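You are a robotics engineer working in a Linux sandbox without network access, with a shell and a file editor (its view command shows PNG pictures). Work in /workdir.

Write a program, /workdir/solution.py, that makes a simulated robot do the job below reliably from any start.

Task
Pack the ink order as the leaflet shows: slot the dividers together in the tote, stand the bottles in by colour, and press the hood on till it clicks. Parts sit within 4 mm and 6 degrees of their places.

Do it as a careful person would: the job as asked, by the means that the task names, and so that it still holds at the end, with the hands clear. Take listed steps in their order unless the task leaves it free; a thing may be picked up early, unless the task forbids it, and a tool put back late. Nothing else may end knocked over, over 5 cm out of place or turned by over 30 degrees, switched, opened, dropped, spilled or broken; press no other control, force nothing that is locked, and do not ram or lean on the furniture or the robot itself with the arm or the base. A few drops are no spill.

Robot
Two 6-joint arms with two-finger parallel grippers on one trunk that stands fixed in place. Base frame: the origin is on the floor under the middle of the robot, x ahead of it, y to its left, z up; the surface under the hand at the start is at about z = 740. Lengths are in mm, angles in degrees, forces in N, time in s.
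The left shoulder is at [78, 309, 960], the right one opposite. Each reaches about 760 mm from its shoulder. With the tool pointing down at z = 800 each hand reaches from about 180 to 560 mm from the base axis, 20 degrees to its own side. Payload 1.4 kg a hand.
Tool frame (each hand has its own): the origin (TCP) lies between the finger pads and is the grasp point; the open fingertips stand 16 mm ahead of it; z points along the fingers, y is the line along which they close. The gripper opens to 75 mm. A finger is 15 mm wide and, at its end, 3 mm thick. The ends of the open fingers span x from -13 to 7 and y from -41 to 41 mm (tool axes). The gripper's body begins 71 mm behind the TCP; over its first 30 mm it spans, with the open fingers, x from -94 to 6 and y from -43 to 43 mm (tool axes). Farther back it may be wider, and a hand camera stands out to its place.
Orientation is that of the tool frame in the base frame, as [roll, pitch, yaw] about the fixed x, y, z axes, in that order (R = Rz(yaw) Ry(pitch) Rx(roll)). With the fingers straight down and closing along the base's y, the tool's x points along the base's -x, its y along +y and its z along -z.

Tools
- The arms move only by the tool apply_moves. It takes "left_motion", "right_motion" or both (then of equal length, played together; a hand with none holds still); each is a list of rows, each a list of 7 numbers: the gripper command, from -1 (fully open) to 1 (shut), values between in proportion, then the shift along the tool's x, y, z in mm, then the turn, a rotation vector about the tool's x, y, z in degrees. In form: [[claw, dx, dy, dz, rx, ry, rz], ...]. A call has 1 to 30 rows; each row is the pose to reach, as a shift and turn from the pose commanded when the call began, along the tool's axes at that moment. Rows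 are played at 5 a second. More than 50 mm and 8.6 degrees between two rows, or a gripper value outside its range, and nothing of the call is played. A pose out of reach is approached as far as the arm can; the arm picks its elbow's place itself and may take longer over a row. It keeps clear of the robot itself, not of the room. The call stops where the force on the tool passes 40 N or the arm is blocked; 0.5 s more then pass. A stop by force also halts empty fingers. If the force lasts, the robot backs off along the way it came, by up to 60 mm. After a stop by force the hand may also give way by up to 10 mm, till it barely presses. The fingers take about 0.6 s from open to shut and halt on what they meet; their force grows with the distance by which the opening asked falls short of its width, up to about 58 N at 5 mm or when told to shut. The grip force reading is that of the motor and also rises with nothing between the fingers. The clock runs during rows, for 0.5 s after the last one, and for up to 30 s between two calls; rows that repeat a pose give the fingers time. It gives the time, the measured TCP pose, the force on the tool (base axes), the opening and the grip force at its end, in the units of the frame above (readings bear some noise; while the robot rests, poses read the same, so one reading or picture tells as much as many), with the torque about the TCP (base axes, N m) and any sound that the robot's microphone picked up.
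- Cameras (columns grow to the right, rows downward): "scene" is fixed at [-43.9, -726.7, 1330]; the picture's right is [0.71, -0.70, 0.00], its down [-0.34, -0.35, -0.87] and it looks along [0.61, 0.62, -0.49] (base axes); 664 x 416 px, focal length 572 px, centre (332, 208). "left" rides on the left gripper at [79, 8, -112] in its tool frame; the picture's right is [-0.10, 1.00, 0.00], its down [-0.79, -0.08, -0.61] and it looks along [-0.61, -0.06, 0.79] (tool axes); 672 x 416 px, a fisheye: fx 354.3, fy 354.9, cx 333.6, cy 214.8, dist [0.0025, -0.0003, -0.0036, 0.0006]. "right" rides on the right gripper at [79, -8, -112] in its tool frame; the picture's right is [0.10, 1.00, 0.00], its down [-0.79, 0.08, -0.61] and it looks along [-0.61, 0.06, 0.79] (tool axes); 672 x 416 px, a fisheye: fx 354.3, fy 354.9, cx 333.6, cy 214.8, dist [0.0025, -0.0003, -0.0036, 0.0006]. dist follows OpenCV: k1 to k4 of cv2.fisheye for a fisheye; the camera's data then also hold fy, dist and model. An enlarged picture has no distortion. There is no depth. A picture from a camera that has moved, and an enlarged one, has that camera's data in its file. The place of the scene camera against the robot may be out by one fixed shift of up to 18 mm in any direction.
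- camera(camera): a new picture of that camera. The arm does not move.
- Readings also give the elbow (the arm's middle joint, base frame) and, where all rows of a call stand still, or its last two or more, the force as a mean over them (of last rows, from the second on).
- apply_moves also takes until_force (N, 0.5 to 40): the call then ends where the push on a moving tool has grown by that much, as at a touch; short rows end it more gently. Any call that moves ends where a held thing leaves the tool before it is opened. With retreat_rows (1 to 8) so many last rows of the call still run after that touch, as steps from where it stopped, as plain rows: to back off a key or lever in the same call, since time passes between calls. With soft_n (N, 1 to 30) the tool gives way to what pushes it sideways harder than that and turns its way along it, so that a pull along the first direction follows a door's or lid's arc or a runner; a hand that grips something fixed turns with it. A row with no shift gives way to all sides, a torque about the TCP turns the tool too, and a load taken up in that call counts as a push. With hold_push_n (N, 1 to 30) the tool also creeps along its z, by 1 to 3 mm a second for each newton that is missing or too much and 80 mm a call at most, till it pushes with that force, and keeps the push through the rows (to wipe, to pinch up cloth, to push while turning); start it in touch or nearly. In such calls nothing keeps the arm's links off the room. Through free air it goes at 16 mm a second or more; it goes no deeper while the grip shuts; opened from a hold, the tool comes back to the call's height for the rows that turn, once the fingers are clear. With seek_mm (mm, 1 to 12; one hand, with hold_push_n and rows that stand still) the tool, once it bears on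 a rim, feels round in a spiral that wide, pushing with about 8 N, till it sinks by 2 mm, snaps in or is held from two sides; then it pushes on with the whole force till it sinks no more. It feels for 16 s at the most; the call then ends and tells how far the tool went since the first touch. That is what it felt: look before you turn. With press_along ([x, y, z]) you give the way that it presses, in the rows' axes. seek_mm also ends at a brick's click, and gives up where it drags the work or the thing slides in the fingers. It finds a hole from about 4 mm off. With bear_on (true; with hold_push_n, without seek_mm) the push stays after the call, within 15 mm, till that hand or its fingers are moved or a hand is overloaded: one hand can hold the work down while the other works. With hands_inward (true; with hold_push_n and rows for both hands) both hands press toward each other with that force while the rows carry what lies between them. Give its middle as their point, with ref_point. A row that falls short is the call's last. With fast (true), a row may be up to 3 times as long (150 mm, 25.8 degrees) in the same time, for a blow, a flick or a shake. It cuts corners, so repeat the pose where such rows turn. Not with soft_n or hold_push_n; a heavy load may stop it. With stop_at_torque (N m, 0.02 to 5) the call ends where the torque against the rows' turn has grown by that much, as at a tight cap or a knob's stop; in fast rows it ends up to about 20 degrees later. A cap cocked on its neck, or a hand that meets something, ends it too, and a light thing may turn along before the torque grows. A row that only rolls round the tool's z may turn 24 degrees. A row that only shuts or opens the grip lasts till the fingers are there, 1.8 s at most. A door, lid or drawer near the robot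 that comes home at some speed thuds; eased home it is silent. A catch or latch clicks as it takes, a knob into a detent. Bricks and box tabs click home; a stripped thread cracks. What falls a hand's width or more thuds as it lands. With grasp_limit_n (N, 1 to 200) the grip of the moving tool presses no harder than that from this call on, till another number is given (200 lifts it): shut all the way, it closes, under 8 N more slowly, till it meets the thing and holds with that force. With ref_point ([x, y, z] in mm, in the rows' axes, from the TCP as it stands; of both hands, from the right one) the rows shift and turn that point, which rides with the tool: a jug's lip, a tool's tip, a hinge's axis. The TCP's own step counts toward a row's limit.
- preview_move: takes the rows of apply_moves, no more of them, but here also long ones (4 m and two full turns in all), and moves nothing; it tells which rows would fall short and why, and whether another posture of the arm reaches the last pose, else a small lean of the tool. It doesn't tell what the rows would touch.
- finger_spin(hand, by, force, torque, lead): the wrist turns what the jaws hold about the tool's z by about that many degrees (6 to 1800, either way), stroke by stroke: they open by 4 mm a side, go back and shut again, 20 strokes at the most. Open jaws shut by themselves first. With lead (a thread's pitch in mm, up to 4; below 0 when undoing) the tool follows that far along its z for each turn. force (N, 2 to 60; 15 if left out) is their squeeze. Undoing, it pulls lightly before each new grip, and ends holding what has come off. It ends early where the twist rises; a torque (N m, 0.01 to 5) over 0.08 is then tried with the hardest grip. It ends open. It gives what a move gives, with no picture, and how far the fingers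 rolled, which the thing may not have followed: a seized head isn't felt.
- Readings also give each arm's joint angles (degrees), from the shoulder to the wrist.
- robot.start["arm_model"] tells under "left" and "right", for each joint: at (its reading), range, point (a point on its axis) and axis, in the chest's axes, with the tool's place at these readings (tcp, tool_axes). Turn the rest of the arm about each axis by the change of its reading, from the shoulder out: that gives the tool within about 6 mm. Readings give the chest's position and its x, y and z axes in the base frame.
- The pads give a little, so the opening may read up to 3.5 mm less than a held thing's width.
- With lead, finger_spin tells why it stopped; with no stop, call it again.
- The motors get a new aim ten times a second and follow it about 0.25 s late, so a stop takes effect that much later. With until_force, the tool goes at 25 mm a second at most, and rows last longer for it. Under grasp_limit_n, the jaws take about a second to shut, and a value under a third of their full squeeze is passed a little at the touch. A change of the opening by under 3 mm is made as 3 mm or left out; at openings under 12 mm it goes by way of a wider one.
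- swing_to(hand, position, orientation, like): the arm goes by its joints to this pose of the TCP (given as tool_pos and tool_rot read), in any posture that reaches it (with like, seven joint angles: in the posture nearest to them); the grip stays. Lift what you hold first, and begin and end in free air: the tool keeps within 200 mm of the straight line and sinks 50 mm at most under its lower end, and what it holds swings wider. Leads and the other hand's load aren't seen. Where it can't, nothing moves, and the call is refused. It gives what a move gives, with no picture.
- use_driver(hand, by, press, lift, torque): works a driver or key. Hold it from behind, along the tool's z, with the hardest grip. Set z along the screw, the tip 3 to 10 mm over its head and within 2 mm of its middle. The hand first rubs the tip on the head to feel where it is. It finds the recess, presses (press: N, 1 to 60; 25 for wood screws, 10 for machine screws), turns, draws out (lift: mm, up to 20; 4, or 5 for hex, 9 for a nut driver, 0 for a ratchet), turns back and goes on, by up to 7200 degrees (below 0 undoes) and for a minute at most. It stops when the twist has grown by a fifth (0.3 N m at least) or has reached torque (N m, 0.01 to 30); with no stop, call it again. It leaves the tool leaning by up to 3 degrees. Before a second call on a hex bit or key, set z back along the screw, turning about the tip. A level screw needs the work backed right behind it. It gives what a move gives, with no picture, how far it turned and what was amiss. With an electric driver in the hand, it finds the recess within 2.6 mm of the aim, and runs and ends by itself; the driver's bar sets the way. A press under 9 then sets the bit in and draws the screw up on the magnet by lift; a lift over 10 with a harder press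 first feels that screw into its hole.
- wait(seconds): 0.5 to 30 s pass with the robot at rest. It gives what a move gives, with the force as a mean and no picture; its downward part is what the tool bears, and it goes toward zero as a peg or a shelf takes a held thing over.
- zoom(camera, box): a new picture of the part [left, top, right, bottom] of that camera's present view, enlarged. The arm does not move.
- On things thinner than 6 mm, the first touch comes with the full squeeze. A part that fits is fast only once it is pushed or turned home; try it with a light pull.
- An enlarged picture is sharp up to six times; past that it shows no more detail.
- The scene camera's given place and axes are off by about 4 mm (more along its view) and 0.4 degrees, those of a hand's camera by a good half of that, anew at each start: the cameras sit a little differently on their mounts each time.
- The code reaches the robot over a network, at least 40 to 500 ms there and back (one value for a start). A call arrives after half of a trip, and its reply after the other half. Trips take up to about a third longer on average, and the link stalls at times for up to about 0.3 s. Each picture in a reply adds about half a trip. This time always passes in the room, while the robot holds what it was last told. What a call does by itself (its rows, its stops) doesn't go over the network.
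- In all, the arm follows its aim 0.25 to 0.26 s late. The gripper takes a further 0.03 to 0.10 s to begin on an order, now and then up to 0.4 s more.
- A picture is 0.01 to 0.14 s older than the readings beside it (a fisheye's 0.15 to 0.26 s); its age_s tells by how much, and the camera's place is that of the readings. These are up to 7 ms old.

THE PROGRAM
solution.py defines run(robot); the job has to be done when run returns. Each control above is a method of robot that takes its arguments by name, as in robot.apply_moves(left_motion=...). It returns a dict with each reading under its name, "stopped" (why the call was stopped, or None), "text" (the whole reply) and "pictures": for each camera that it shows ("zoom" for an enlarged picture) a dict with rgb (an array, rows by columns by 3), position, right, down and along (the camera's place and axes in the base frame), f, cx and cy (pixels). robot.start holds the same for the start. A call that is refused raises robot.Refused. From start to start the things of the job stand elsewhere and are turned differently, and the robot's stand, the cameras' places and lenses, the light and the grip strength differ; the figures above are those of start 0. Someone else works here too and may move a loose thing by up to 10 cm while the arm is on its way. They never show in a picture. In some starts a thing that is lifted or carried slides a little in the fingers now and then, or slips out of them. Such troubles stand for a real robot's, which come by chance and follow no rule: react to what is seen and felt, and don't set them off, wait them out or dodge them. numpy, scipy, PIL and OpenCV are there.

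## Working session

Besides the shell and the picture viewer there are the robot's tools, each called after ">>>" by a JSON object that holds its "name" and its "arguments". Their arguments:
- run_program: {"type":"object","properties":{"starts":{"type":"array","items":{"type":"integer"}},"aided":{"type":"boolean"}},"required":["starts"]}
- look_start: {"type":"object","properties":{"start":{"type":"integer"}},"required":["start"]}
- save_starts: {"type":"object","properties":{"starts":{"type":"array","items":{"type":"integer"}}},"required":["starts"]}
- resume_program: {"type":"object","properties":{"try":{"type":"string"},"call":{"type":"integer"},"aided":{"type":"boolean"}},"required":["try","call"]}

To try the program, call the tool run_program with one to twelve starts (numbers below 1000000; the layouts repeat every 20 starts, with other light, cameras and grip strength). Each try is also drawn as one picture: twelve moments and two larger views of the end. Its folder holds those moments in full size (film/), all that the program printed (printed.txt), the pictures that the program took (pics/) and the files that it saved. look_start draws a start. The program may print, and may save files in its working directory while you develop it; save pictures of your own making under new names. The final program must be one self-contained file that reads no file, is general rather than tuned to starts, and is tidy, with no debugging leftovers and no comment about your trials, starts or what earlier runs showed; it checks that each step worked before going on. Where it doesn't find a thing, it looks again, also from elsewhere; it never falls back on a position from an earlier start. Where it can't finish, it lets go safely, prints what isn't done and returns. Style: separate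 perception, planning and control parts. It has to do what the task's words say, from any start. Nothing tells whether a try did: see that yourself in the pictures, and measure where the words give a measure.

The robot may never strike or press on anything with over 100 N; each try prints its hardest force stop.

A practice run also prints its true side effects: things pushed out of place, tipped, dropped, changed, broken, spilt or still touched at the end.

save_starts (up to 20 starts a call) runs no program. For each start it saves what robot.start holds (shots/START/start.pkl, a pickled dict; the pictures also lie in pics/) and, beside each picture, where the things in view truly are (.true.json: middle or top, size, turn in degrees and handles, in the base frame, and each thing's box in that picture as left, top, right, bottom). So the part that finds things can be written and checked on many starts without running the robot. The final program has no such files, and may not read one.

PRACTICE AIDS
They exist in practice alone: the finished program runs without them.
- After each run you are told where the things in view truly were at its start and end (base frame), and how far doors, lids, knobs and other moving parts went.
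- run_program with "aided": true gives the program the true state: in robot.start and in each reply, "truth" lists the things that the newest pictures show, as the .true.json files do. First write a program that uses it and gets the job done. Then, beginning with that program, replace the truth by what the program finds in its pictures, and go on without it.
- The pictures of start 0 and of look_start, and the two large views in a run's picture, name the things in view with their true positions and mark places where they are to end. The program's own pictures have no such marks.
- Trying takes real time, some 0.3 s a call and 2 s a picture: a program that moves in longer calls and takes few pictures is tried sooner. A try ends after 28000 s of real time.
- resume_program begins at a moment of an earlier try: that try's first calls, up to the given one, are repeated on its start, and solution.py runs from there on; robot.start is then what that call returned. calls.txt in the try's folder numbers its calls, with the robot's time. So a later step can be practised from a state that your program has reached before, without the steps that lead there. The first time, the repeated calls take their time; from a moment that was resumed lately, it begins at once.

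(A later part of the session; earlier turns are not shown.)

>>> {"name": "run_program", "arguments": {"starts": [40,43,47,53,55,59]}}

```text
start 40: the program ran to its end; ended at 301 s after 126 calls; force stops 0; side effects: none; picture: runs/025_start40/film.png
truly, at the start (base frame, mm): short divider middle [563.0, 147.0, 782.0], turned 1.0 degrees; short divider middle [562.0, 185.0, 782.0], turned 1.0 degrees; short divider middle [562.0, 223.0, 782.0], turned 1.0 degrees; long divider middle [561.0, 261.0, 782.0], turned 1.0 degrees; long divider middle [561.0, 299.0, 782.0], turned 1.0 degrees; red ink bottle middle [515.0, -264.0, 791.0], turned -90.0 degrees; blue ink bottle middle [353.0, -134.0, 791.0], turned -54.0 degrees; blue ink bottle middle [366.0, -344.0, 791.0], turned -42.0 degrees; red ink bottle middle [631.0, -183.0, 791.0], turned 4.0 degrees; black ink bottle middle [378.0, -223.0, 791.0], turned -15.0 degrees; black ink bottle middle [515.0, -338.0, 791.0], turned 25.0 degrees; black ink bottle middle [440.0, -338.0, 791.0], turned 48.0 degrees; black ink bottle middle [619.0, -271.0, 791.0], turned 86.0 degrees; red ink bottle middle [436.0, -426.0, 791.0], turned 61.0 degrees; blue ink bottle middle [570.0, -437.0, 791.0], turned 141.0 degrees; blue ink bottle middle [459.0, -178.0, 791.0], turned 128.0 degrees
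truly, at the end (base frame, mm): short divider middle [563.0, 147.0, 782.0], turned 1.0 degrees; short divider middle [562.0, 185.0, 782.0], turned 1.0 degrees; short divider middle [562.0, 223.0, 782.0], turned 1.0 degrees; long divider middle [561.0, 261.0, 782.0], turned 1.0 degrees; long divider middle [561.0, 299.0, 782.0], turned 1.0 degrees; red ink bottle middle [364.0, -414.0, 791.0], turned -110.0 degrees; blue ink bottle middle [346.0, -143.0, 791.0], turned -54.0 degrees; blue ink bottle middle [366.0, -344.0, 791.0], turned -42.0 degrees; red ink bottle middle [316.0, -32.0, 791.0], turned 35.0 degrees; black ink bottle middle [378.0, -223.0, 791.0], turned -15.0 degrees; black ink bottle middle [515.0, -338.0, 791.0], turned 25.0 degrees; black ink bottle middle [440.0, -338.0, 791.0], turned 48.0 degrees; black ink bottle middle [368.0, 147.0, 791.0], turned 137.0 degrees; red ink bottle middle [434.0, -444.0, 791.0], turned 60.0 degrees; blue ink bottle middle [570.0, -437.0, 791.0], turned 141.0 degrees; blue ink bottle middle [459.0, -178.0, 791.0], turned 128.0 degrees
round 0 True
Setback with stand up: the red bottle is not where it was.
round 1 True
round 2 True
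calls 124 t 301.3 cpu 42

start 43: the program ran to its end; ended at 417 s after 170 calls; force stops 0; side effects: none; picture: runs/025_start43/film.png
truly, at the start (base frame, mm): short divider middle [522.0, 120.0, 782.0], turned 3.0 degrees; short divider middle [520.0, 158.0, 782.0], turned 3.0 degrees; short divider middle [518.0, 196.0, 782.0], turned 3.0 degrees; long divider middle [516.0, 234.0, 782.0], turned 3.0 degrees; long divider middle [514.0, 272.0, 782.0], turned 3.0 degrees; red ink bottle middle [504.0, -312.0, 791.0], turned -94.0 degrees; blue ink bottle middle [357.0, -145.0, 791.0], turned -39.0 degrees; blue ink bottle middle [326.0, -376.0, 791.0], turned -45.0 degrees; red ink bottle middle [669.0, -205.0, 791.0], turned 10.0 degrees; black ink bottle middle [376.0, -230.0, 791.0], turned -23.0 degrees; black ink bottle middle [515.0, -393.0, 791.0], turned 18.0 degrees; black ink bottle middle [436.0, -310.0, 791.0], turned 62.0 degrees; black ink bottle middle [652.0, -305.0, 791.0], turned 90.0 degrees; red ink bottle middle [421.0, -420.0, 791.0], turned 76.0 degrees; blue ink bottle middle [562.0, -489.0, 791.0], turned 84.0 degrees; blue ink bottle middle [528.0, -242.0, 791.0], turned 128.0 degrees
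truly, at the end (base frame, mm): short divider middle [522.0, 120.0, 782.0], turned 3.0 degrees; short divider middle [520.0, 158.0, 782.0], turned 3.0 degrees; short divider middle [518.0, 196.0, 782.0], turned 3.0 degrees; long divider middle [516.0, 234.0, 782.0], turned 3.0 degrees; long divider middle [514.0, 272.0, 782.0], turned 3.0 degrees; red ink bottle middle [364.0, 39.0, 762.0], turned 2.0 degrees; blue ink bottle middle [357.0, -145.0, 791.0], turned -39.0 degrees; blue ink bottle middle [325.0, -376.0, 791.0], turned -45.0 degrees; red ink bottle middle [669.0, -205.0, 791.0], turned 10.0 degrees; black ink bottle middle [376.0, -230.0, 791.0], turned -23.0 degrees; black ink bottle middle [515.0, -393.0, 791.0], turned 18.0 degrees; black ink bottle middle [427.0, -312.0, 791.0], turned 55.0 degrees; black ink bottle middle [652.0, -305.0, 791.0], turned 90.0 degrees; red ink bottle middle [420.0, -416.0, 791.0], turned -136.0 degrees; blue ink bottle middle [541.0, -473.0, 791.0], turned 84.0 degrees; blue ink bottle middle [528.0, -242.0, 791.0], turned 128.0 degrees
round 0 True
round 1 True
Setback with stand up: the red bottle is not where it was.
Setback with stand up: the red bottle is not where it was.
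Setback with stand up: the red bottle is not where it was.
Setback with stand up: the red bottle is not where it was.
Setback with stand up: the red bottle is not where it was.
Setback with stand up: the red bottle is not where it was.
Setback with stand up: the red bottle is not where it was.
Setback with stand up: the red bottle is not where it was.
round 2 False
calls 168 t 417.2 cpu 38

start 47: the program ran to its end; ended at 227 s after 92 calls; force stops 0; side effects: none; picture: runs/025_start47/film.png
truly, at the start (base frame, mm): short divider middle [521.0, 166.0, 782.0], turned -11.0 degrees; short divider middle [528.0, 203.0, 782.0], turned -11.0 degrees; short divider middle [535.0, 240.0, 782.0], turned -11.0 degrees; long divider middle [543.0, 278.0, 782.0], turned -11.0 degrees; long divider middle [550.0, 315.0, 782.0], turned -11.0 degrees; red ink bottle middle [503.0, -264.0, 791.0], turned -96.0 degrees; blue ink bottle middle [394.0, -119.0, 791.0], turned -68.0 degrees; blue ink bottle middle [413.0, -426.0, 791.0], turned -66.0 degrees; red ink bottle middle [673.0, -186.0, 791.0], turned -20.0 degrees; black ink bottle middle [360.0, -194.0, 791.0], turned 18.0 degrees; black ink bottle middle [518.0, -337.0, 791.0], turned 19.0 degrees; black ink bottle middle [328.0, -321.0, 791.0], turned 43.0 degrees; black ink bottle middle [671.0, -275.0, 791.0], turned 60.0 degrees; red ink bottle middle [405.0, -326.0, 791.0], turned 115.0 degrees; blue ink bottle middle [625.0, -456.0, 791.0], turned 83.0 degrees; blue ink bottle middle [506.0, -181.0, 791.0], turned 142.0 degrees
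truly, at the end (base frame, mm): short divider middle [521.0, 166.0, 782.0], turned -11.0 degrees; short divider middle [528.0, 203.0, 782.0], turned -11.0 degrees; short divider middle [535.0, 240.0, 782.0], turned -11.0 degrees; long divider middle [543.0, 278.0, 782.0], turned -11.0 degrees; long divider middle [550.0, 315.0, 782.0], turned -11.0 degrees; red ink bottle middle [503.0, -264.0, 791.0], turned -96.0 degrees; blue ink bottle middle [394.0, -119.0, 791.0], turned -68.0 degrees; blue ink bottle middle [413.0, -426.0, 791.0], turned -66.0 degrees; red ink bottle middle [673.0, -186.0, 791.0], turned -20.0 degrees; black ink bottle middle [338.0, -270.0, 791.0], turned -46.0 degrees; black ink bottle middle [518.0, -337.0, 791.0], turned 19.0 degrees; black ink bottle middle [328.0, -321.0, 791.0], turned 43.0 degrees; black ink bottle middle [671.0, -275.0, 791.0], turned 60.0 degrees; red ink bottle middle [372.0, -322.0, 791.0], turned 114.0 degrees; blue ink bottle middle [625.0, -456.0, 791.0], turned 83.0 degrees; blue ink bottle middle [506.0, -180.0, 791.0], turned 142.0 degrees
round 0 True
round 1 True
round 2 True
calls 90 t 227.2 cpu 27

start 53: the program ran to its end; ended at 195 s after 88 calls; force stops 0; side effects: none; picture: runs/025_start53/film.png
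truly, at the start (base frame, mm): short divider middle [546.0, 70.0, 782.0], turned -2.0 degrees; short divider middle [547.0, 108.0, 782.0], turned -2.0 degrees; short divider middle [549.0, 146.0, 782.0], turned -2.0 degrees; long divider middle [550.0, 184.0, 782.0], turned -2.0 degrees; long divider middle [551.0, 222.0, 782.0], turned -2.0 degrees; red ink bottle middle [509.0, -367.0, 791.0], turned -101.0 degrees; blue ink bottle middle [324.0, -192.0, 791.0], turned -30.0 degrees; blue ink bottle middle [444.0, -515.0, 791.0], turned -32.0 degrees; red ink bottle middle [600.0, -281.0, 791.0], turned -7.0 degrees; black ink bottle middle [408.0, -339.0, 791.0], turned -13.0 degrees; black ink bottle middle [515.0, -438.0, 791.0], turned 25.0 degrees; black ink bottle middle [384.0, -425.0, 791.0], turned 32.0 degrees; black ink bottle middle [620.0, -353.0, 791.0], turned 78.0 degrees; red ink bottle middle [515.0, -532.0, 791.0], turned 99.0 degrees; blue ink bottle middle [664.0, -544.0, 791.0], turned 110.0 degrees; blue ink bottle middle [487.0, -296.0, 791.0], turned 160.0 degrees
truly, at the end (base frame, mm): short divider middle [546.0, 70.0, 782.0], turned -2.0 degrees; short divider middle [547.0, 108.0, 782.0], turned -2.0 degrees; short divider middle [549.0, 146.0, 782.0], turned -2.0 degrees; long divider middle [550.0, 184.0, 782.0], turned -2.0 degrees; long divider middle [551.0, 222.0, 782.0], turned -2.0 degrees; red ink bottle middle [509.0, -367.0, 791.0], turned -101.0 degrees; blue ink bottle middle [324.0, -192.0, 791.0], turned -30.0 degrees; blue ink bottle middle [444.0, -515.0, 791.0], turned -32.0 degrees; red ink bottle middle [650.0, -259.0, 762.0], turned -87.0 degrees; black ink bottle middle [408.0, -339.0, 791.0], turned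 -13.0 degrees; black ink bottle middle [515.0, -438.0, 791.0], turned 25.0 degrees; black ink bottle middle [384.0, -425.0, 791.0], turned 32.0 degrees; black ink bottle middle [606.0, -353.0, 791.0], turned 89.0 degrees; red ink bottle middle [515.0, -532.0, 791.0], turned 99.0 degrees; blue ink bottle middle [664.0, -544.0, 791.0], turned 110.0 degrees; blue ink bottle middle [487.0, -296.0, 791.0], turned 160.0 degrees
Setback with stand up: the red bottle is not where it was.
Setback with stand up: the red bottle is not where it was.
Setback with stand up: the red bottle is not where it was.
Setback with stand up: the black bottle slipped out of the fingers.
Setback with stand up: the red bottle is not where it was.
Setback with stand up: the red bottle is not where it was.
Setback with stand up: the red bottle is not where it was.
Setback with stand up: the red bottle is not where it was.
round 0 False
calls 88 t 195.2 cpu 33

start 55: the program ran to its end; ended at 81 s after 35 calls; force stops 0; side effects: ink bottle4 is still touched; picture: runs/025_start55/film.png
truly, at the start (base frame, mm): short divider middle [520.0, 152.0, 782.0], turned 1.0 degrees; short divider middle [520.0, 190.0, 782.0], turned 1.0 degrees; short divider middle [519.0, 228.0, 782.0], turned 1.0 degrees; long divider middle [519.0, 266.0, 782.0], turned 1.0 degrees; long divider middle [519.0, 304.0, 782.0], turned 1.0 degrees; red ink bottle middle [512.0, -263.0, 791.0], turned -87.0 degrees; blue ink bottle middle [370.0, -182.0, 791.0], turned -81.0 degrees; blue ink bottle middle [385.0, -426.0, 791.0], turned -78.0 degrees; red ink bottle middle [651.0, -188.0, 791.0], turned -16.0 degrees; black ink bottle middle [361.0, -260.0, 791.0], turned 33.0 degrees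; black ink bottle middle [434.0, -263.0, 791.0], turned 2.0 degrees; black ink bottle middle [481.0, -339.0, 791.0], turned 45.0 degrees; black ink bottle middle [600.0, -265.0, 791.0], turned 77.0 degrees; red ink bottle middle [489.0, -445.0, 791.0], turned 65.0 degrees; blue ink bottle middle [695.0, -414.0, 791.0], turned 99.0 degrees; blue ink bottle middle [508.0, -192.0, 791.0], turned 150.0 degrees
truly, at the end (base frame, mm): short divider middle [520.0, 152.0, 782.0], turned 1.0 degrees; short divider middle [520.0, 190.0, 782.0], turned 1.0 degrees; short divider middle [519.0, 228.0, 782.0], turned 1.0 degrees; long divider middle [519.0, 266.0, 782.0], turned 1.0 degrees; long divider middle [519.0, 304.0, 782.0], turned 1.0 degrees; red ink bottle middle [512.0, -263.0, 791.0], turned -87.0 degrees; blue ink bottle middle [370.0, -182.0, 791.0], turned -81.0 degrees; blue ink bottle middle [386.0, -426.0, 791.0], turned -78.0 degrees; red ink bottle middle [651.0, -188.0, 791.0], turned -16.0 degrees; black ink bottle middle [360.0, -339.0, 898.0], turned -12.0 degrees; black ink bottle middle [434.0, -263.0, 791.0], turned 2.0 degrees; black ink bottle middle [481.0, -339.0, 791.0], turned 45.0 degrees; black ink bottle middle [600.0, -265.0, 791.0], turned 77.0 degrees; red ink bottle middle [489.0, -445.0, 791.0], turned 65.0 degrees; blue ink bottle middle [695.0, -414.0, 791.0], turned 99.0 degrees; blue ink bottle middle [508.0, -192.0, 791.0], turned 150.0 degrees
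Setback with stand up: the right hand has no free way.
Setback with stand up: the right hand has no free way.
Setback with stand up: the right hand has no free way.
Setback with stand up: the right hand has no free way.
Setback with stand up: the right hand has no free way.
Setback with stand up: the right hand has no free way.
Setback with stand up: the right hand has no free way.
Setback with stand up: the right hand has no free way.
round 0 False
Setback with withdraw: the right hand has no free way.
Setback with withdraw: the right hand has no free way.
Setback with withdraw: the right hand has no free way.
Setback with withdraw: the right hand has no free way.
Setback with withdraw: the right hand has no free way.
Setback with withdraw: the right hand has no free way.
Setback with withdraw: the right hand has no free way.
Setback with withdraw: the right hand has no free way.
calls 35 t 80.6 cpu 13

start 59: the program ran to its end; ended at 38 s after 15 calls; force stops 0; side effects: none; picture: runs/025_start59/film.png
truly, at the start (base frame, mm): short divider middle [531.0, 111.0, 782.0], turned 6.0 degrees; short divider middle [527.0, 149.0, 782.0], turned 6.0 degrees; short divider middle [523.0, 187.0, 782.0], turned 6.0 degrees; long divider middle [519.0, 225.0, 782.0], turned 6.0 degrees; long divider middle [516.0, 263.0, 782.0], turned 6.0 degrees; red ink bottle middle [554.0, -312.0, 791.0], turned -101.0 degrees; blue ink bottle middle [366.0, -166.0, 791.0], turned -57.0 degrees; blue ink bottle middle [466.0, -479.0, 791.0], turned -55.0 degrees; red ink bottle middle [641.0, -236.0, 791.0], turned -30.0 degrees; black ink bottle middle [389.0, -252.0, 791.0], turned -20.0 degrees; black ink bottle middle [457.0, -299.0, 791.0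], turned -11.0 degrees; black ink bottle middle [463.0, -402.0, 791.0], turned 49.0 degrees; black ink bottle middle [714.0, -319.0, 791.0], turned 56.0 degrees; red ink bottle middle [567.0, -481.0, 791.0], turned 91.0 degrees; blue ink bottle middle [715.0, -481.0, 791.0], turned 105.0 degrees; blue ink bottle middle [526.0, -244.0, 791.0], turned 167.0 degrees
truly, at the end (base frame, mm): short divider middle [531.0, 111.0, 782.0], turned 6.0 degrees; short divider middle [527.0, 149.0, 782.0], turned 6.0 degrees; short divider middle [523.0, 187.0, 782.0], turned 6.0 degrees; long divider middle [519.0, 225.0, 782.0], turned 6.0 degrees; long divider middle [516.0, 263.0, 782.0], turned 6.0 degrees; red ink bottle middle [554.0, -312.0, 791.0], turned -101.0 degrees; blue ink bottle middle [366.0, -166.0, 791.0], turned -57.0 degrees; blue ink bottle middle [466.0, -479.0, 791.0], turned -55.0 degrees; red ink bottle middle [641.0, -236.0, 791.0], turned -30.0 degrees; black ink bottle middle [389.0, -252.0, 791.0], turned -20.0 degrees; black ink bottle middle [457.0, -299.0, 791.0], turned -11.0 degrees; black ink bottle middle [463.0, -402.0, 791.0], turned 49.0 degrees; black ink bottle middle [714.0, -319.0, 791.0], turned 56.0 degrees; red ink bottle middle [567.0, -481.0, 791.0], turned 91.0 degrees; blue ink bottle middle [715.0, -481.0, 791.0], turned 105.0 degrees; blue ink bottle middle [526.0, -244.0, 791.0], turned 167.0 degrees
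Traceback (most recent call last):
  File "solution.py", line 2279, in run
    _run(robot)
    ~~~~^^^^^^^
  File "solution.py", line 2317, in _run
    if not job.persist("drop", drop): break
           ~~~~~~~~~~~^^^^^^^^^^^^^^
  File "solution.py", line 2131, in persist
    step()
    ~~~~^^
  File "solution.py", line 2313, in drop
    p = plan_bottle(sc, [b], CELLS[BLACK][:2]); job.stand(p.hand.partner, PARKED); job.take_bottle(p); h = p.hand
                                                          ^^^^^^^^^^^^^^
AttributeError: 'NoneType' object has no attribute 'partner'

calls 16 t 37.5 cpu 8
```

```bash
cd /workdir; ls; ls src dev tmp | head -120; cat mk.sh; wc -l src/*
```

```text
dev
mk.sh
pics
runs
shots
solution.py
src
start0
tmp
dev:
crop.py
dl.py
drop.py
ex1.py
ex2.py
ex3.py
ex4.py
ex5.py
exlib.py
hood1.py
kin.py
ov.py
show.py
sub.py
sum.sh
trace.py

src:
10_geometry.py
20_models.py
25_kinematics.py
30_vision.py
40_scene.py
50_planning.py
60_control.py
70_job.py

tmp:
X.pkl
a.png
a1.png
b.png
b0.py
b1.py
b2.py
ba.py
c.png
cal.py
cal2.py
cal3.py
cal4.py
data.pkl
e1.py
e2.py
e3.py
ex0.pkl
ex1.pkl
f1.py
f2.py
f3.py
f4.py
fits0.pkl
fits1.pkl
fr.py
fr2.py
g.py
h1.py
h10.py
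h11.py
h12.py
h2.py
h3.py
h4.py
h5.py
h6.py
h7.py
h8.py
h9.py
hT.pkl
hT2.pkl
hT34.pkl
hc.pkl
hh.pkl
hoods.pkl
k.py
k2.py
l0.txt
l1.txt
lay.py
lay0.pkl
lay1.pkl
lw.py
m0.png
m1.png
m2.png
m3.png
mont.py
o0
o1
src_021
src_024
t1.py
t10.py
t11.py
t12.py
t13.py
t2.py
t3.py
t4.py
t5.py
t6.py
t7.py
t8.py
t9.py
tr.py
#!/bin/bash
# mk.sh [extra dev files]: build solution.py
cd /workdir && cat src/[0-9]*.py "$@" > solution.py && python -c "import ast;ast.parse(open('solution.py').read())" && wc -l solution.py
   222 src/10_geometry.py
   158 src/20_models.py
    63 src/25_kinematics.py
   289 src/30_vision.py
   310 src/40_scene.py
   341 src/50_planning.py
   213 src/60_control.py
   557 src/70_job.py
  2153 total
```

```bash
cd /workdir; cat src/10_geometry.py src/20_models.py src/25_kinematics.py
```

```text
import itertools
from dataclasses import dataclass, replace
from functools import partial

import cv2
import numpy as np
from scipy.ndimage import distance_transform_edt
from scipy.spatial import ConvexHull
from scipy.spatial.transform import Rotation

# =============================================================================
# Geometry.  Lengths are in mm, angles in degrees, poses are 4 x 4 matrices.
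# =============================================================================

UP = np.array([0.0, 0.0, 1.0])


def turn(vector):
    """Rotation matrix of a rotation vector."""
    return cv2.Rodrigues(np.radians(np.asarray(vector, float)))[0]


def turn_of(matrix):
    """Rotation vector of a rotation matrix."""
    return Rotation.from_matrix(matrix[:3, :3]).as_rotvec(degrees=True)


def pose(position=(0, 0, 0), rotation=None):
    result = np.eye(4)
    result[:3, 3] = position
    if rotation is not None:
        result[:3, :3] = rotation
    return result


def upright(position, yaw=0.0):
    return pose(position, turn([0, 0, yaw]))


def lying(position, heading):
    """A frame with its x axis up and its z axis level, along a heading."""
    return pose(position, turn([0, 0, heading + 180]) @ turn([0, -90, 0]))


def yaw_of(frame):
    return np.degrees(np.arctan2(frame[1, 0], frame[0, 0]))


def inverse(frame):
    return pose(-frame[:3, :3].T @ frame[:3, 3], frame[:3, :3].T)


def apply(frame, points):
    return np.asarray(points, float) @ frame[:3, :3].T + frame[:3, 3]


def nudge(frame, step):
    """The frame after a shift and a turn along its own axes."""
    return frame @ pose(step[:3], turn(step[3:]))


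def offset(start, end):
    """The shift and turn, along the axes of start, that lead to end."""
    change = inverse(start) @ end
    return np.r_[change[:3, 3], turn_of(change)]


def shifted(frame, shift):
    return pose(shift) @ frame


def turned_about(frame, point, rotation_vector):
    return pose(point) @ pose(rotation=turn(rotation_vector)) @ pose(-np.asarray(point)) @ frame


def slopes_of(function, size, step=1e-3):
    """The Jacobian at zero of a function of a vector."""
    here = function(np.zeros(size))
    return np.array([function(step * e) - here for e in np.eye(size)]).T / step


def nearest_rotation(columns):
    u, _, v = np.linalg.svd(np.array(columns, float).T)
    return u @ v


def unit(vectors):
    return vectors / (np.linalg.norm(vectors, axis=-1, keepdims=True) + 1e-12)


def angle_between(a, b):
    return np.degrees(np.arccos(np.clip(unit(a) @ unit(b), -1, 1)))


def wrap(angle, period=360.0):
    return (angle + period / 2) % period - period / 2


def tool_rotation(heading, lean):
    """Fingers down and closing level, leaning forward along the heading."""
    return turn([0, 0, heading]) @ turn([0, -lean, 0]) @ np.diag([-1.0, 1.0, -1.0])


class Solid:
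    """A convex piece of one material: its bounding planes and its edges."""

    def __init__(self, corners, material, edged=True):
        self.corners = np.array(corners, float)
        self.material = material
        hull = ConvexHull(self.corners)
        self.planes = np.unique(hull.equations.round(5), axis=0)
        self.edges = []
        for face, others in enumerate(hull.neighbors if edged else []):
            for other in others[others > face]:
                if hull.equations[face, :3] @ hull.equations[other, :3] < 0.98:
                    ends = np.intersect1d(hull.simplices[face], hull.simplices[other])
                    self.edges.append(self.corners[ends])


def block(xs, ys, zs, material, edged=True):
    return Solid(list(itertools.product(xs, ys, zs)), material, edged)


class Body:
    """A rigid thing, made of convex solids."""

    def __init__(self, solids):
        self.solids = solids
        self.materials = np.array([solid.material for solid in solids])
        most = max(len(solid.planes) for solid in solids)
        self.planes = np.array([np.resize(s.planes, (most, 4)) for s in solids], np.float32)
        self.corners = np.vstack([solid.corners for solid in solids])
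        self.middle = (self.corners.min(0) + self.corners.max(0)) / 2
        self.radius = np.linalg.norm(self.corners - self.middle, axis=1).max()

    def outline(self, eye, spacing):
        """Points along the edges, with the edges' directions."""
        points, directions = [np.zeros((0, 3))], [np.zeros((0, 3))]
        for start, end in (edge for solid in self.solids for edge in solid.edges):
            length = np.linalg.norm(end - start)
            if length > 2.5:
                count = int(np.ceil(length / spacing))
                points.append(start + np.outer((np.arange(count) + 0.5) / count, end - start))
                directions.append(np.tile((end - start) / length, (count, 1)))
        return np.vstack(points), np.vstack(directions)

    def hit(self, eye, rays):
        """Distance, material and face normal where unit rays first meet the body."""
        distance = np.full(len(rays), np.inf)
        material = np.zeros(len(rays), int)
        normal = np.zeros((len(rays), 3))
        to_middle = self.middle - eye
        ahead = np.maximum(rays @ to_middle, 0)
        near = np.flatnonzero(to_middle @ to_middle - ahead ** 2 < self.radius ** 2)
        if len(near):
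            height = self.planes[..., :3] @ eye.astype(np.float32) + self.planes[..., 3]
            slope = self.planes[..., :3] @ rays[near].T.astype(np.float32) + np.float32(1e-9)
            crossing = -height[..., None] / slope
            entries = np.where(slope < 0, crossing, np.float32(-np.inf))
            entry = entries.max(1)
            leave = np.where(slope > 0, crossing, np.float32(np.inf)).min(1)
            entry[(entry > leave) | (entry < 0)] = np.inf
            first, index = entry.argmin(0), np.arange(len(near))
            distance[near] = entry[first, index]
            material[near] = self.materials[first]
            normal[near] = self.planes[first, entries[first, :, index].argmax(1), :3]
        return distance, material, normal

    def clearance(self, points):
        """A lower bound on each point's distance from the body; negative inside."""
        heights = self.planes[..., :3] @ points.T.astype(np.float32) + self.planes[..., 3:]
        return heights.max(1).min(0)


class RoundBody(Body):
    """A body turned about its z axis, from bands (r0, z0, r1, z1, material)."""

    def __init__(self, bands, sides=20):
        self.bands = bands
        angles = np.linspace(0, 2 * np.pi, sides, endpoint=False)
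        ring = np.c_[np.cos(angles), np.sin(angles)] / np.cos(np.pi / sides) ** 0.5
        super().__init__([
            Solid([[*(r * p), z] for r, z in ((r0, z0), (r1, z1)) for p in ring], material, False)
            for r0, z0, r1, z1, material in bands])

    def outline(self, eye, spacing):
        points, directions = [], []
        for r, z in {end for band in self.bands for end in (band[:2], band[2:4])}:
            angles = np.linspace(0, 2 * np.pi, int(2 * np.pi * r / spacing), endpoint=False)
            points.append(np.c_[r * np.cos(angles), r * np.sin(angles), np.full(len(angles), z)])
            directions.append(np.c_[-np.sin(angles), np.cos(angles), 0 * angles])
        for r0, z0, r1, z1, _ in self.bands:
            grazing = (r0 + (r1 - r0) / (z1 - z0) * (eye[2] - z0)) / (np.hypot(*eye[:2]) + 1e-9)
            count = int(np.ceil((z1 - z0) / spacing))
            for side in (-1, 1) if abs(grazing) < 1 else ():
                angle = np.arctan2(eye[1], eye[0]) + side * np.arccos(grazing)
                start, end = (np.array([r * np.cos(angle), r * np.sin(angle), z])
                              for r, z in ((r0, z0), (r1, z1)))
                points.append(start + np.outer((np.arange(count) + 0.5) / count, end - start))
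                directions.append(np.tile(unit(end - start), (count, 1)))
        return np.vstack(points), np.vstack(directions)


class RoundedBlock(Body):
    """A block with rounded edges, which show only in its silhouette, and solids fixed to it."""

    def __init__(self, centre, half_sizes, rounding, material, solids=()):
        self.centre, self.rounding = np.array(centre), rounding
        inner = np.subtract(half_sizes, rounding)
        self.core = Body([block(*np.transpose([centre - inner, centre + inner]), material)])
        ball = unit(np.array(list(itertools.product((-1, 0, 1), repeat=3)), float))
        corners = (self.core.corners[:, None] + rounding * ball).reshape(-1, 3)
        super().__init__([Solid(corners, material, False), *solids])

    def outline(self, eye, spacing):
        points, directions = self.core.outline(eye, spacing / 2)
        outward = (points - self.centre) * (np.abs(directions) < 0.5)
        normals = unit(np.cross(directions, points - eye))
        normals *= np.sign(np.sum(normals * outward, 1, keepdims=True))
        grazed = np.all(normals * outward >= -1e-6, 1)
        rounded = (points + self.rounding * normals)[grazed], directions[grazed]
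        return [np.vstack(parts) for parts in zip(rounded, super().outline(eye, spacing))]


# =============================================================================
# The shapes of the things and of the hand.
# =============================================================================

OTHER, HAND, PLASTIC, WOOD, CARD, LABEL, BLACK, BLUE, RED, YELLOW, PLAIN, GLASS = range(12)

TABLE = 740.0
TOTE_INSIDE, TOTE_OUTSIDE = (74.5, 99.5), (77.55, 102.55)   # half sizes; its y axis is the long one
TOTE_FLOOR, TOTE_RIM, TOTE_FLANGE = 7.6, 61.9, 49.2
PITCH = 50.0                    # from cell to cell
LONG, SHORT, DIVIDER_HEIGHT = 197.0, 147.0, 72.0
DIVIDER_TOP = TOTE_FLOOR + DIVIDER_HEIGHT
RACK_FLOOR, RACK_PITCH, RACK_BARS = 6.0, 38.0, 24.0
BOTTLE_RADIUS, BOTTLE_HEIGHT, CAP_RADIUS = 21.5, 102.0, 13.0
HOOD_SIZE = (105.5, 80.5, 67.5)     # half length, half width, height
HANDLE_SIZE, HANDLE_CENTRE = (34.8, 8.0, 12.8), (0, 0, 80.8)    # half sizes
CAP_CENTRE = (0, 0, BOTTLE_HEIGHT - 9)
FULL_OPENING = 75.0
# Sections of a finger in the tool frame: z, x from, x to, thickness.
FINGER = np.array([(16, -8.9, 4.9, 2.9), (0, -19.6, 5.6, 4.4), (-30, -55, 5.5, 14.2), (-58, -95, 6, 23)])
FINGERTIP = np.array([1.0, 0.0, 16.0])     # where the shut fingers bear when they press


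def tote_body():
    """The tote, over the origin on the table."""
    (a, b), wall = TOTE_INSIDE, TOTE_OUTSIDE[0] - TOTE_INSIDE[0]
    solids = [block((-a - wall, a + wall), (-b - wall, b + wall), (4.5, TOTE_FLOOR), PLASTIC),
              block((-a - wall - 0.2, -a - wall), (-60.1, 60.1), (13.5, 37.5), LABEL)]
    section = [(0, TOTE_FLOOR), (wall, TOTE_FLOOR), (wall, 58.85), (0.8, TOTE_RIM), (0, TOTE_RIM)]
    rib = [(2, TOTE_FLOOR), (5.25, TOTE_FLOOR), (5.25, 61.1), (4.95, 61.1), (2, 55.8)]
    flange = (TOTE_FLANGE - 4.6, TOTE_FLANGE)
    for s in (-1, 1):
        solids += [
            Solid([(s * (a + d), e * (b + d), z) for d, z in section for e in (-1, 1)], PLASTIC),
            Solid([(e * (a + d), s * (b + d), z) for d, z in section for e in (-1, 1)], PLASTIC),
            block((s * (a + wall), s * (a + 9)), (-b - wall, b + wall), flange, PLASTIC),
            block((-a - 9, a + 9), (s * (b + wall), s * (b + 9)), flange, PLASTIC)]
        for e in (-1, 1):
            solids += [Solid([(e * PITCH / 2 + k * d, s * y, z) for d, z in rib for y in (b, b - 6)],
                             PLASTIC) for k in (-1, 1)]
    return Body(solids)


def nest_body():
    """The wooden nest, in which the tote has about a millimetre of play."""
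    solids = [block((-94.35, 94.35), (-119.3, 119.3), (0, 4.5), WOOD)]
    for e, s in itertools.product((-1, 1), repeat=2):
        solids += [block((e * 94.35, e * 78.85), (s * 103.8, s * 69.7), (4.5, 17.2), WOOD),
                   block((e * 94.35, e * 44.75), (s * 119.3, s * 103.8), (4.5, 17.2), WOOD)]
    return Body(solids)


def divider_body(length):
    """A divider along x, standing on the origin: long with slots up, short with slots down."""
    slots = (-PITCH, 0, PITCH) if length == LONG else (-PITCH / 2, PITCH / 2)
    cuts, root, top = [-length / 2, *slots, length / 2], 35.3, DIVIDER_HEIGHT

    def flank(x, side):
        if x not in slots:
            return [(x, root), (x, top)]
        return [(x + 2 * side, root), (x + 2 * side, top - 6.2), (x + 5 * side, top)]

    faces = [[(x, z) for x in (cuts[0], cuts[-1]) for z in (0, root)]]
    faces += [flank(left, 1) + flank(right, -1) for left, right in zip(cuts, cuts[1:])]
    return Body([Solid([(x, y, z if length == LONG else top - z) for x, z in face for y in (-1.5, 1.5)],
                       CARD) for face in faces])


def rack_body():
    """The empty rack, standing on the origin; its grooves run along x."""
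    solids = [block((-61, 61), (-95, 95), (0, RACK_FLOOR), WOOD)]
    solids += [block((-60, 60), (y + 2 * s, y + 12 * s), (RACK_FLOOR, RACK_BARS), WOOD)
               for y in RACK_PITCH * np.arange(-2, 3) for s in (-1, 1)]
    return Body(solids)


def bottle_body(colour):
    r = BOTTLE_RADIUS
    return RoundBody([(r, 0, r, 24.4, PLAIN), (21.85, 24.4, 21.85, 49.6, LABEL),
                      (r, 49.6, r, 68, colour), (r, 68, 10, 82, colour),
                      (CAP_RADIUS, 82, CAP_RADIUS, BOTTLE_HEIGHT, colour)])


def hood_body(walls):
    """The hood along x, standing on the origin, or its handle alone."""
    a, b, top = HOOD_SIZE
    return RoundedBlock(HANDLE_CENTRE, HANDLE_SIZE, 3.3, YELLOW,
                        [block((-a, a), (-b, b), (0, top), GLASS)] * walls)


def hand_body(opening, margin=0.0):
    """Fingers, body and wrist in the tool frame, grown by a margin."""
    half, m = opening / 2, margin
    wide = max(43, half + 24) + m
    sections = (FINGER + [[m, 0, 0, 0], [0] * 4, [0] * 4, [0] * 4]).tolist()
    solids = [block((-95 - m, 7 + m), (-wide, wide), (-92, -56 + m), HAND, False),
              block((-86, -14 + m), (-30 - m, 30 + m), (-200, -92), HAND, False)]
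    for s in (-1, 1):
        solids += [Solid([(x, s * y, z) for z, x0, x1, thick in pair
                          for x in (x0 - m, x1 + m) for y in (half - m, half + thick + m)], HAND, False)
                   for pair in zip(sections, sections[1:])]
    return Body(solids)


def fingertips_body():
    """The ends of the fully open fingers, for finding them in the hand's own picture."""
    return Body([Solid([(x, s * y, z) for z, x0, x1, thick in FINGER[:2] for x in (x0, x1)
                        for y in (FULL_OPENING / 2, FULL_OPENING / 2 + thick)], PLAIN) for s in (-1, 1)])


def hand_probes(opening):
    """Points on the fingers, and on the rest of the hand, for telling what it would touch."""
    half, wide = opening / 2, max(43, opening / 2 + 24)
    fingers = [(x, s * y, z) for z in (16, 8, 0, -8, -18, -30, -44) for s in (-1, 1)
               for x0, x1, thick in [[np.interp(-z, -FINGER[:, 0], FINGER[:, k]) for k in (1, 2, 3)]]
               for x in np.linspace(x0, x1, 3) for y in (half, half + thick)]
    rest = [(x, y, z) for x in (-95, -60, -25, 7) for y in np.linspace(-wide, wide, 5) for z in (-58, -92)]
    rest += list(itertools.product((73, 88, 102), (-20, 0, 20), (-137, -123, -109)))
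    rest += [(x, 0, -123) for x in (15, 35, 55)]
    rest += [(-44 + 38 * np.cos(a), 38 * np.sin(a), z) for a in np.arange(6) * np.pi / 3
             for z in (-130, -180, -240)]
    return np.array(fingers), np.array(rest, float)


def joined(parts):
    """One body of several (body, pose) pairs."""
    return Body([Solid(apply(frame, solid.corners), solid.material)
                 for body, frame in parts for solid in body.solids])


TOTE, NEST, RACK = tote_body(), nest_body(), rack_body()
DIVIDERS = {length: divider_body(length) for length in (LONG, SHORT)}
BOTTLES = {colour: bottle_body(colour) for colour in (BLACK, BLUE, RED)}
COLOUR_NAMES = {BLACK: "black", BLUE: "blue", RED: "red"}
BOTTLE_TOP = np.array([(r * np.cos(a), r * np.sin(a), z) for a in np.arange(8) * np.pi / 4
                       for r, z in ((10, BOTTLE_HEIGHT), (18, 71))])
BOTTLE_FLANKS = np.array([(0, s * y, z) for s in (-1, 0, 1)
                          for y, z in ((18, 4), (18, 25), (18, 45), (18, 66), (10, 84), (10, 99))])
CELLS = {BLACK: [(0, y * PITCH, TOTE_FLOOR) for y in (-1.5, -0.5, 0.5, 1.5)],
         BLUE: [(x * PITCH, y * PITCH, TOTE_FLOOR) for x in (-1, 1) for y in (-0.5, 0.5)],
         RED: [(x * PITCH, y * PITCH, TOTE_FLOOR) for x in (-1, 1) for y in (-1.5, 1.5)]}
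DIVIDER_SEATS = ([(upright([x, 0, TOTE_FLOOR], -90), LONG) for x in (PITCH / 2, -PITCH / 2)]
                 + [(upright([0, y, TOTE_FLOOR]), SHORT) for y in (-PITCH, 0, PITCH)])
RACK_LENGTHS = (SHORT, SHORT, SHORT, LONG, LONG)
RACK_PLACES = [pose([0, RACK_PITCH * (i - 2), RACK_FLOOR]) for i in range(5)]
HOOD, HANDLE = hood_body(walls=True), hood_body(walls=False)
HOOD_SEAT = upright([0, 0, TOTE_FLANGE], -90)
BOTTLE_HULL = RoundBody([(22, 0, 22, 74, OTHER), (14, 74, 14, BOTTLE_HEIGHT, OTHER)], sides=8)
TOTE_HULL = Body(
    [block((-95, 95), (-120, 120), (0, 18), OTHER)]
    + [block((74.5 * s, 83.5 * s), (-108.5, 108.5), (0, TOTE_RIM), OTHER) for s in (-1, 1)]
    + [block((-83.5, 83.5), (93.5 * s, 108.5 * s), (0, TOTE_RIM), OTHER) for s in (-1, 1)])
RACK_HULL = Body([block((-61, 61), (-95, 95), (0, RACK_BARS), OTHER)])
# The room that the leaflet may take up, in the tote's frame.
LEAFLET_HULL = Body([Solid([(x, y, z) for x, z in ((125, 0), (215, 270), (400, 0), (400, 270))
                            for y in (-240, 240)], OTHER)])


# =============================================================================
# The arms' kinematics.
# =============================================================================

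class Linkage:
    """One arm: a swivel, three parallel joints, a sideways wrist joint and a roll."""

    def __init__(self, start, side):
        model = start["arm_model"][side]
        used = np.linalg.norm(model["axis"], axis=1) > 0.5
        self.at, self.limits = np.array(model["at"])[used], np.array(model["range"])[used]
        self.points = np.array(model["point"])[used] + start["chest position"]
        self.axes = unit(np.array(model["axis"])[used])
        self.tool = pose(np.add(model["tcp"], start["chest position"]), nearest_rotation(model["tool_axes"]))
        _, shoulder, elbow, pitch, swing, roll = self.points
        wrist = roll + self.axes[5] * ((swing - roll) @ self.axes[5])
        self.wrist = apply(inverse(self.tool), wrist)
        self.lengths = np.linalg.norm(np.diff([shoulder, elbow, pitch, wrist], axis=0), axis=1)
        angles = self._angles(self.tool)[0]
        self.signs = np.sign(wrap(self._angles(self.forward(self.at + 1)[0])[0] - angles))
        self.zero = self.at - self.signs * angles

    def forward(self, joints):
        """The tool's pose, and each joint's point and axis."""
        frame, points, axes = np.eye(4), [], []
        for point, axis, change in zip(self.points, self.axes, joints - self.at):
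            points.append(apply(frame, point))
            axes.append(frame[:3, :3] @ axis)
            rotation = turn(axis * change)
            frame = frame @ pose(point - rotation @ point, rotation)
        return frame @ self.tool, np.array(points), np.array(axes)

    def _angles(self, tools):
        upper, lower, hand = self.lengths
        x, z = tools[..., :3, 0], tools[..., :3, 2]
        wrist = tools[..., :3, :3] @ self.wrist + tools[..., :3, 3]
        out = unit((wrist - self.points[0]) * [1, 1, 0])
        left = np.cross(UP, out)
        link = unit(z - left * np.sum(z * left, -1, keepdims=True))
        span = wrist - hand * link - self.points[1, 2] * UP - self.points[0] * [1, 1, 0]
        ahead = np.sum(span * out, -1) - np.hypot(*(self.points[1] - self.points[0])[:2])
        far = np.hypot(ahead, span[..., 2])
        bend = np.arccos(np.clip((far ** 2 - upper ** 2 - lower ** 2) / (2 * upper * lower), -1, 1))
        shoulder = np.arctan2(ahead, span[..., 2]) - np.arctan2(lower * np.sin(bend),
                                                                upper + lower * np.cos(bend))
        pitch = np.pi / 2 - np.arctan2(link[..., 2], np.sum(link * out, -1))
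        across = np.cross(link, left)
        angles = [np.arctan2(out[..., 1], out[..., 0]), shoulder, bend, pitch - shoulder - bend,
                  np.arcsin(np.sum(z * left, -1)),
                  np.arctan2(np.sum(np.cross(x, across) * z, -1), -np.sum(x * across, -1))]
        return np.degrees(np.stack(angles, -1)), upper + lower - far

    def solve(self, tools):
        """The joint angles for tool poses, and the reach that is left, in mm."""
        angles, slack = self._angles(np.asarray(tools))
        return wrap(self.signs * angles + self.zero), slack

    def room(self, joints):
        """The degrees left to the nearest joint limit, or to a nearly straight elbow."""
        to_limit = np.minimum(joints - self.limits[:, 0], self.limits[:, 1] - joints).min(-1)
        return np.minimum(2 * (to_limit - 1.5), joints[..., 2] - self.zero[2] - 19)
```

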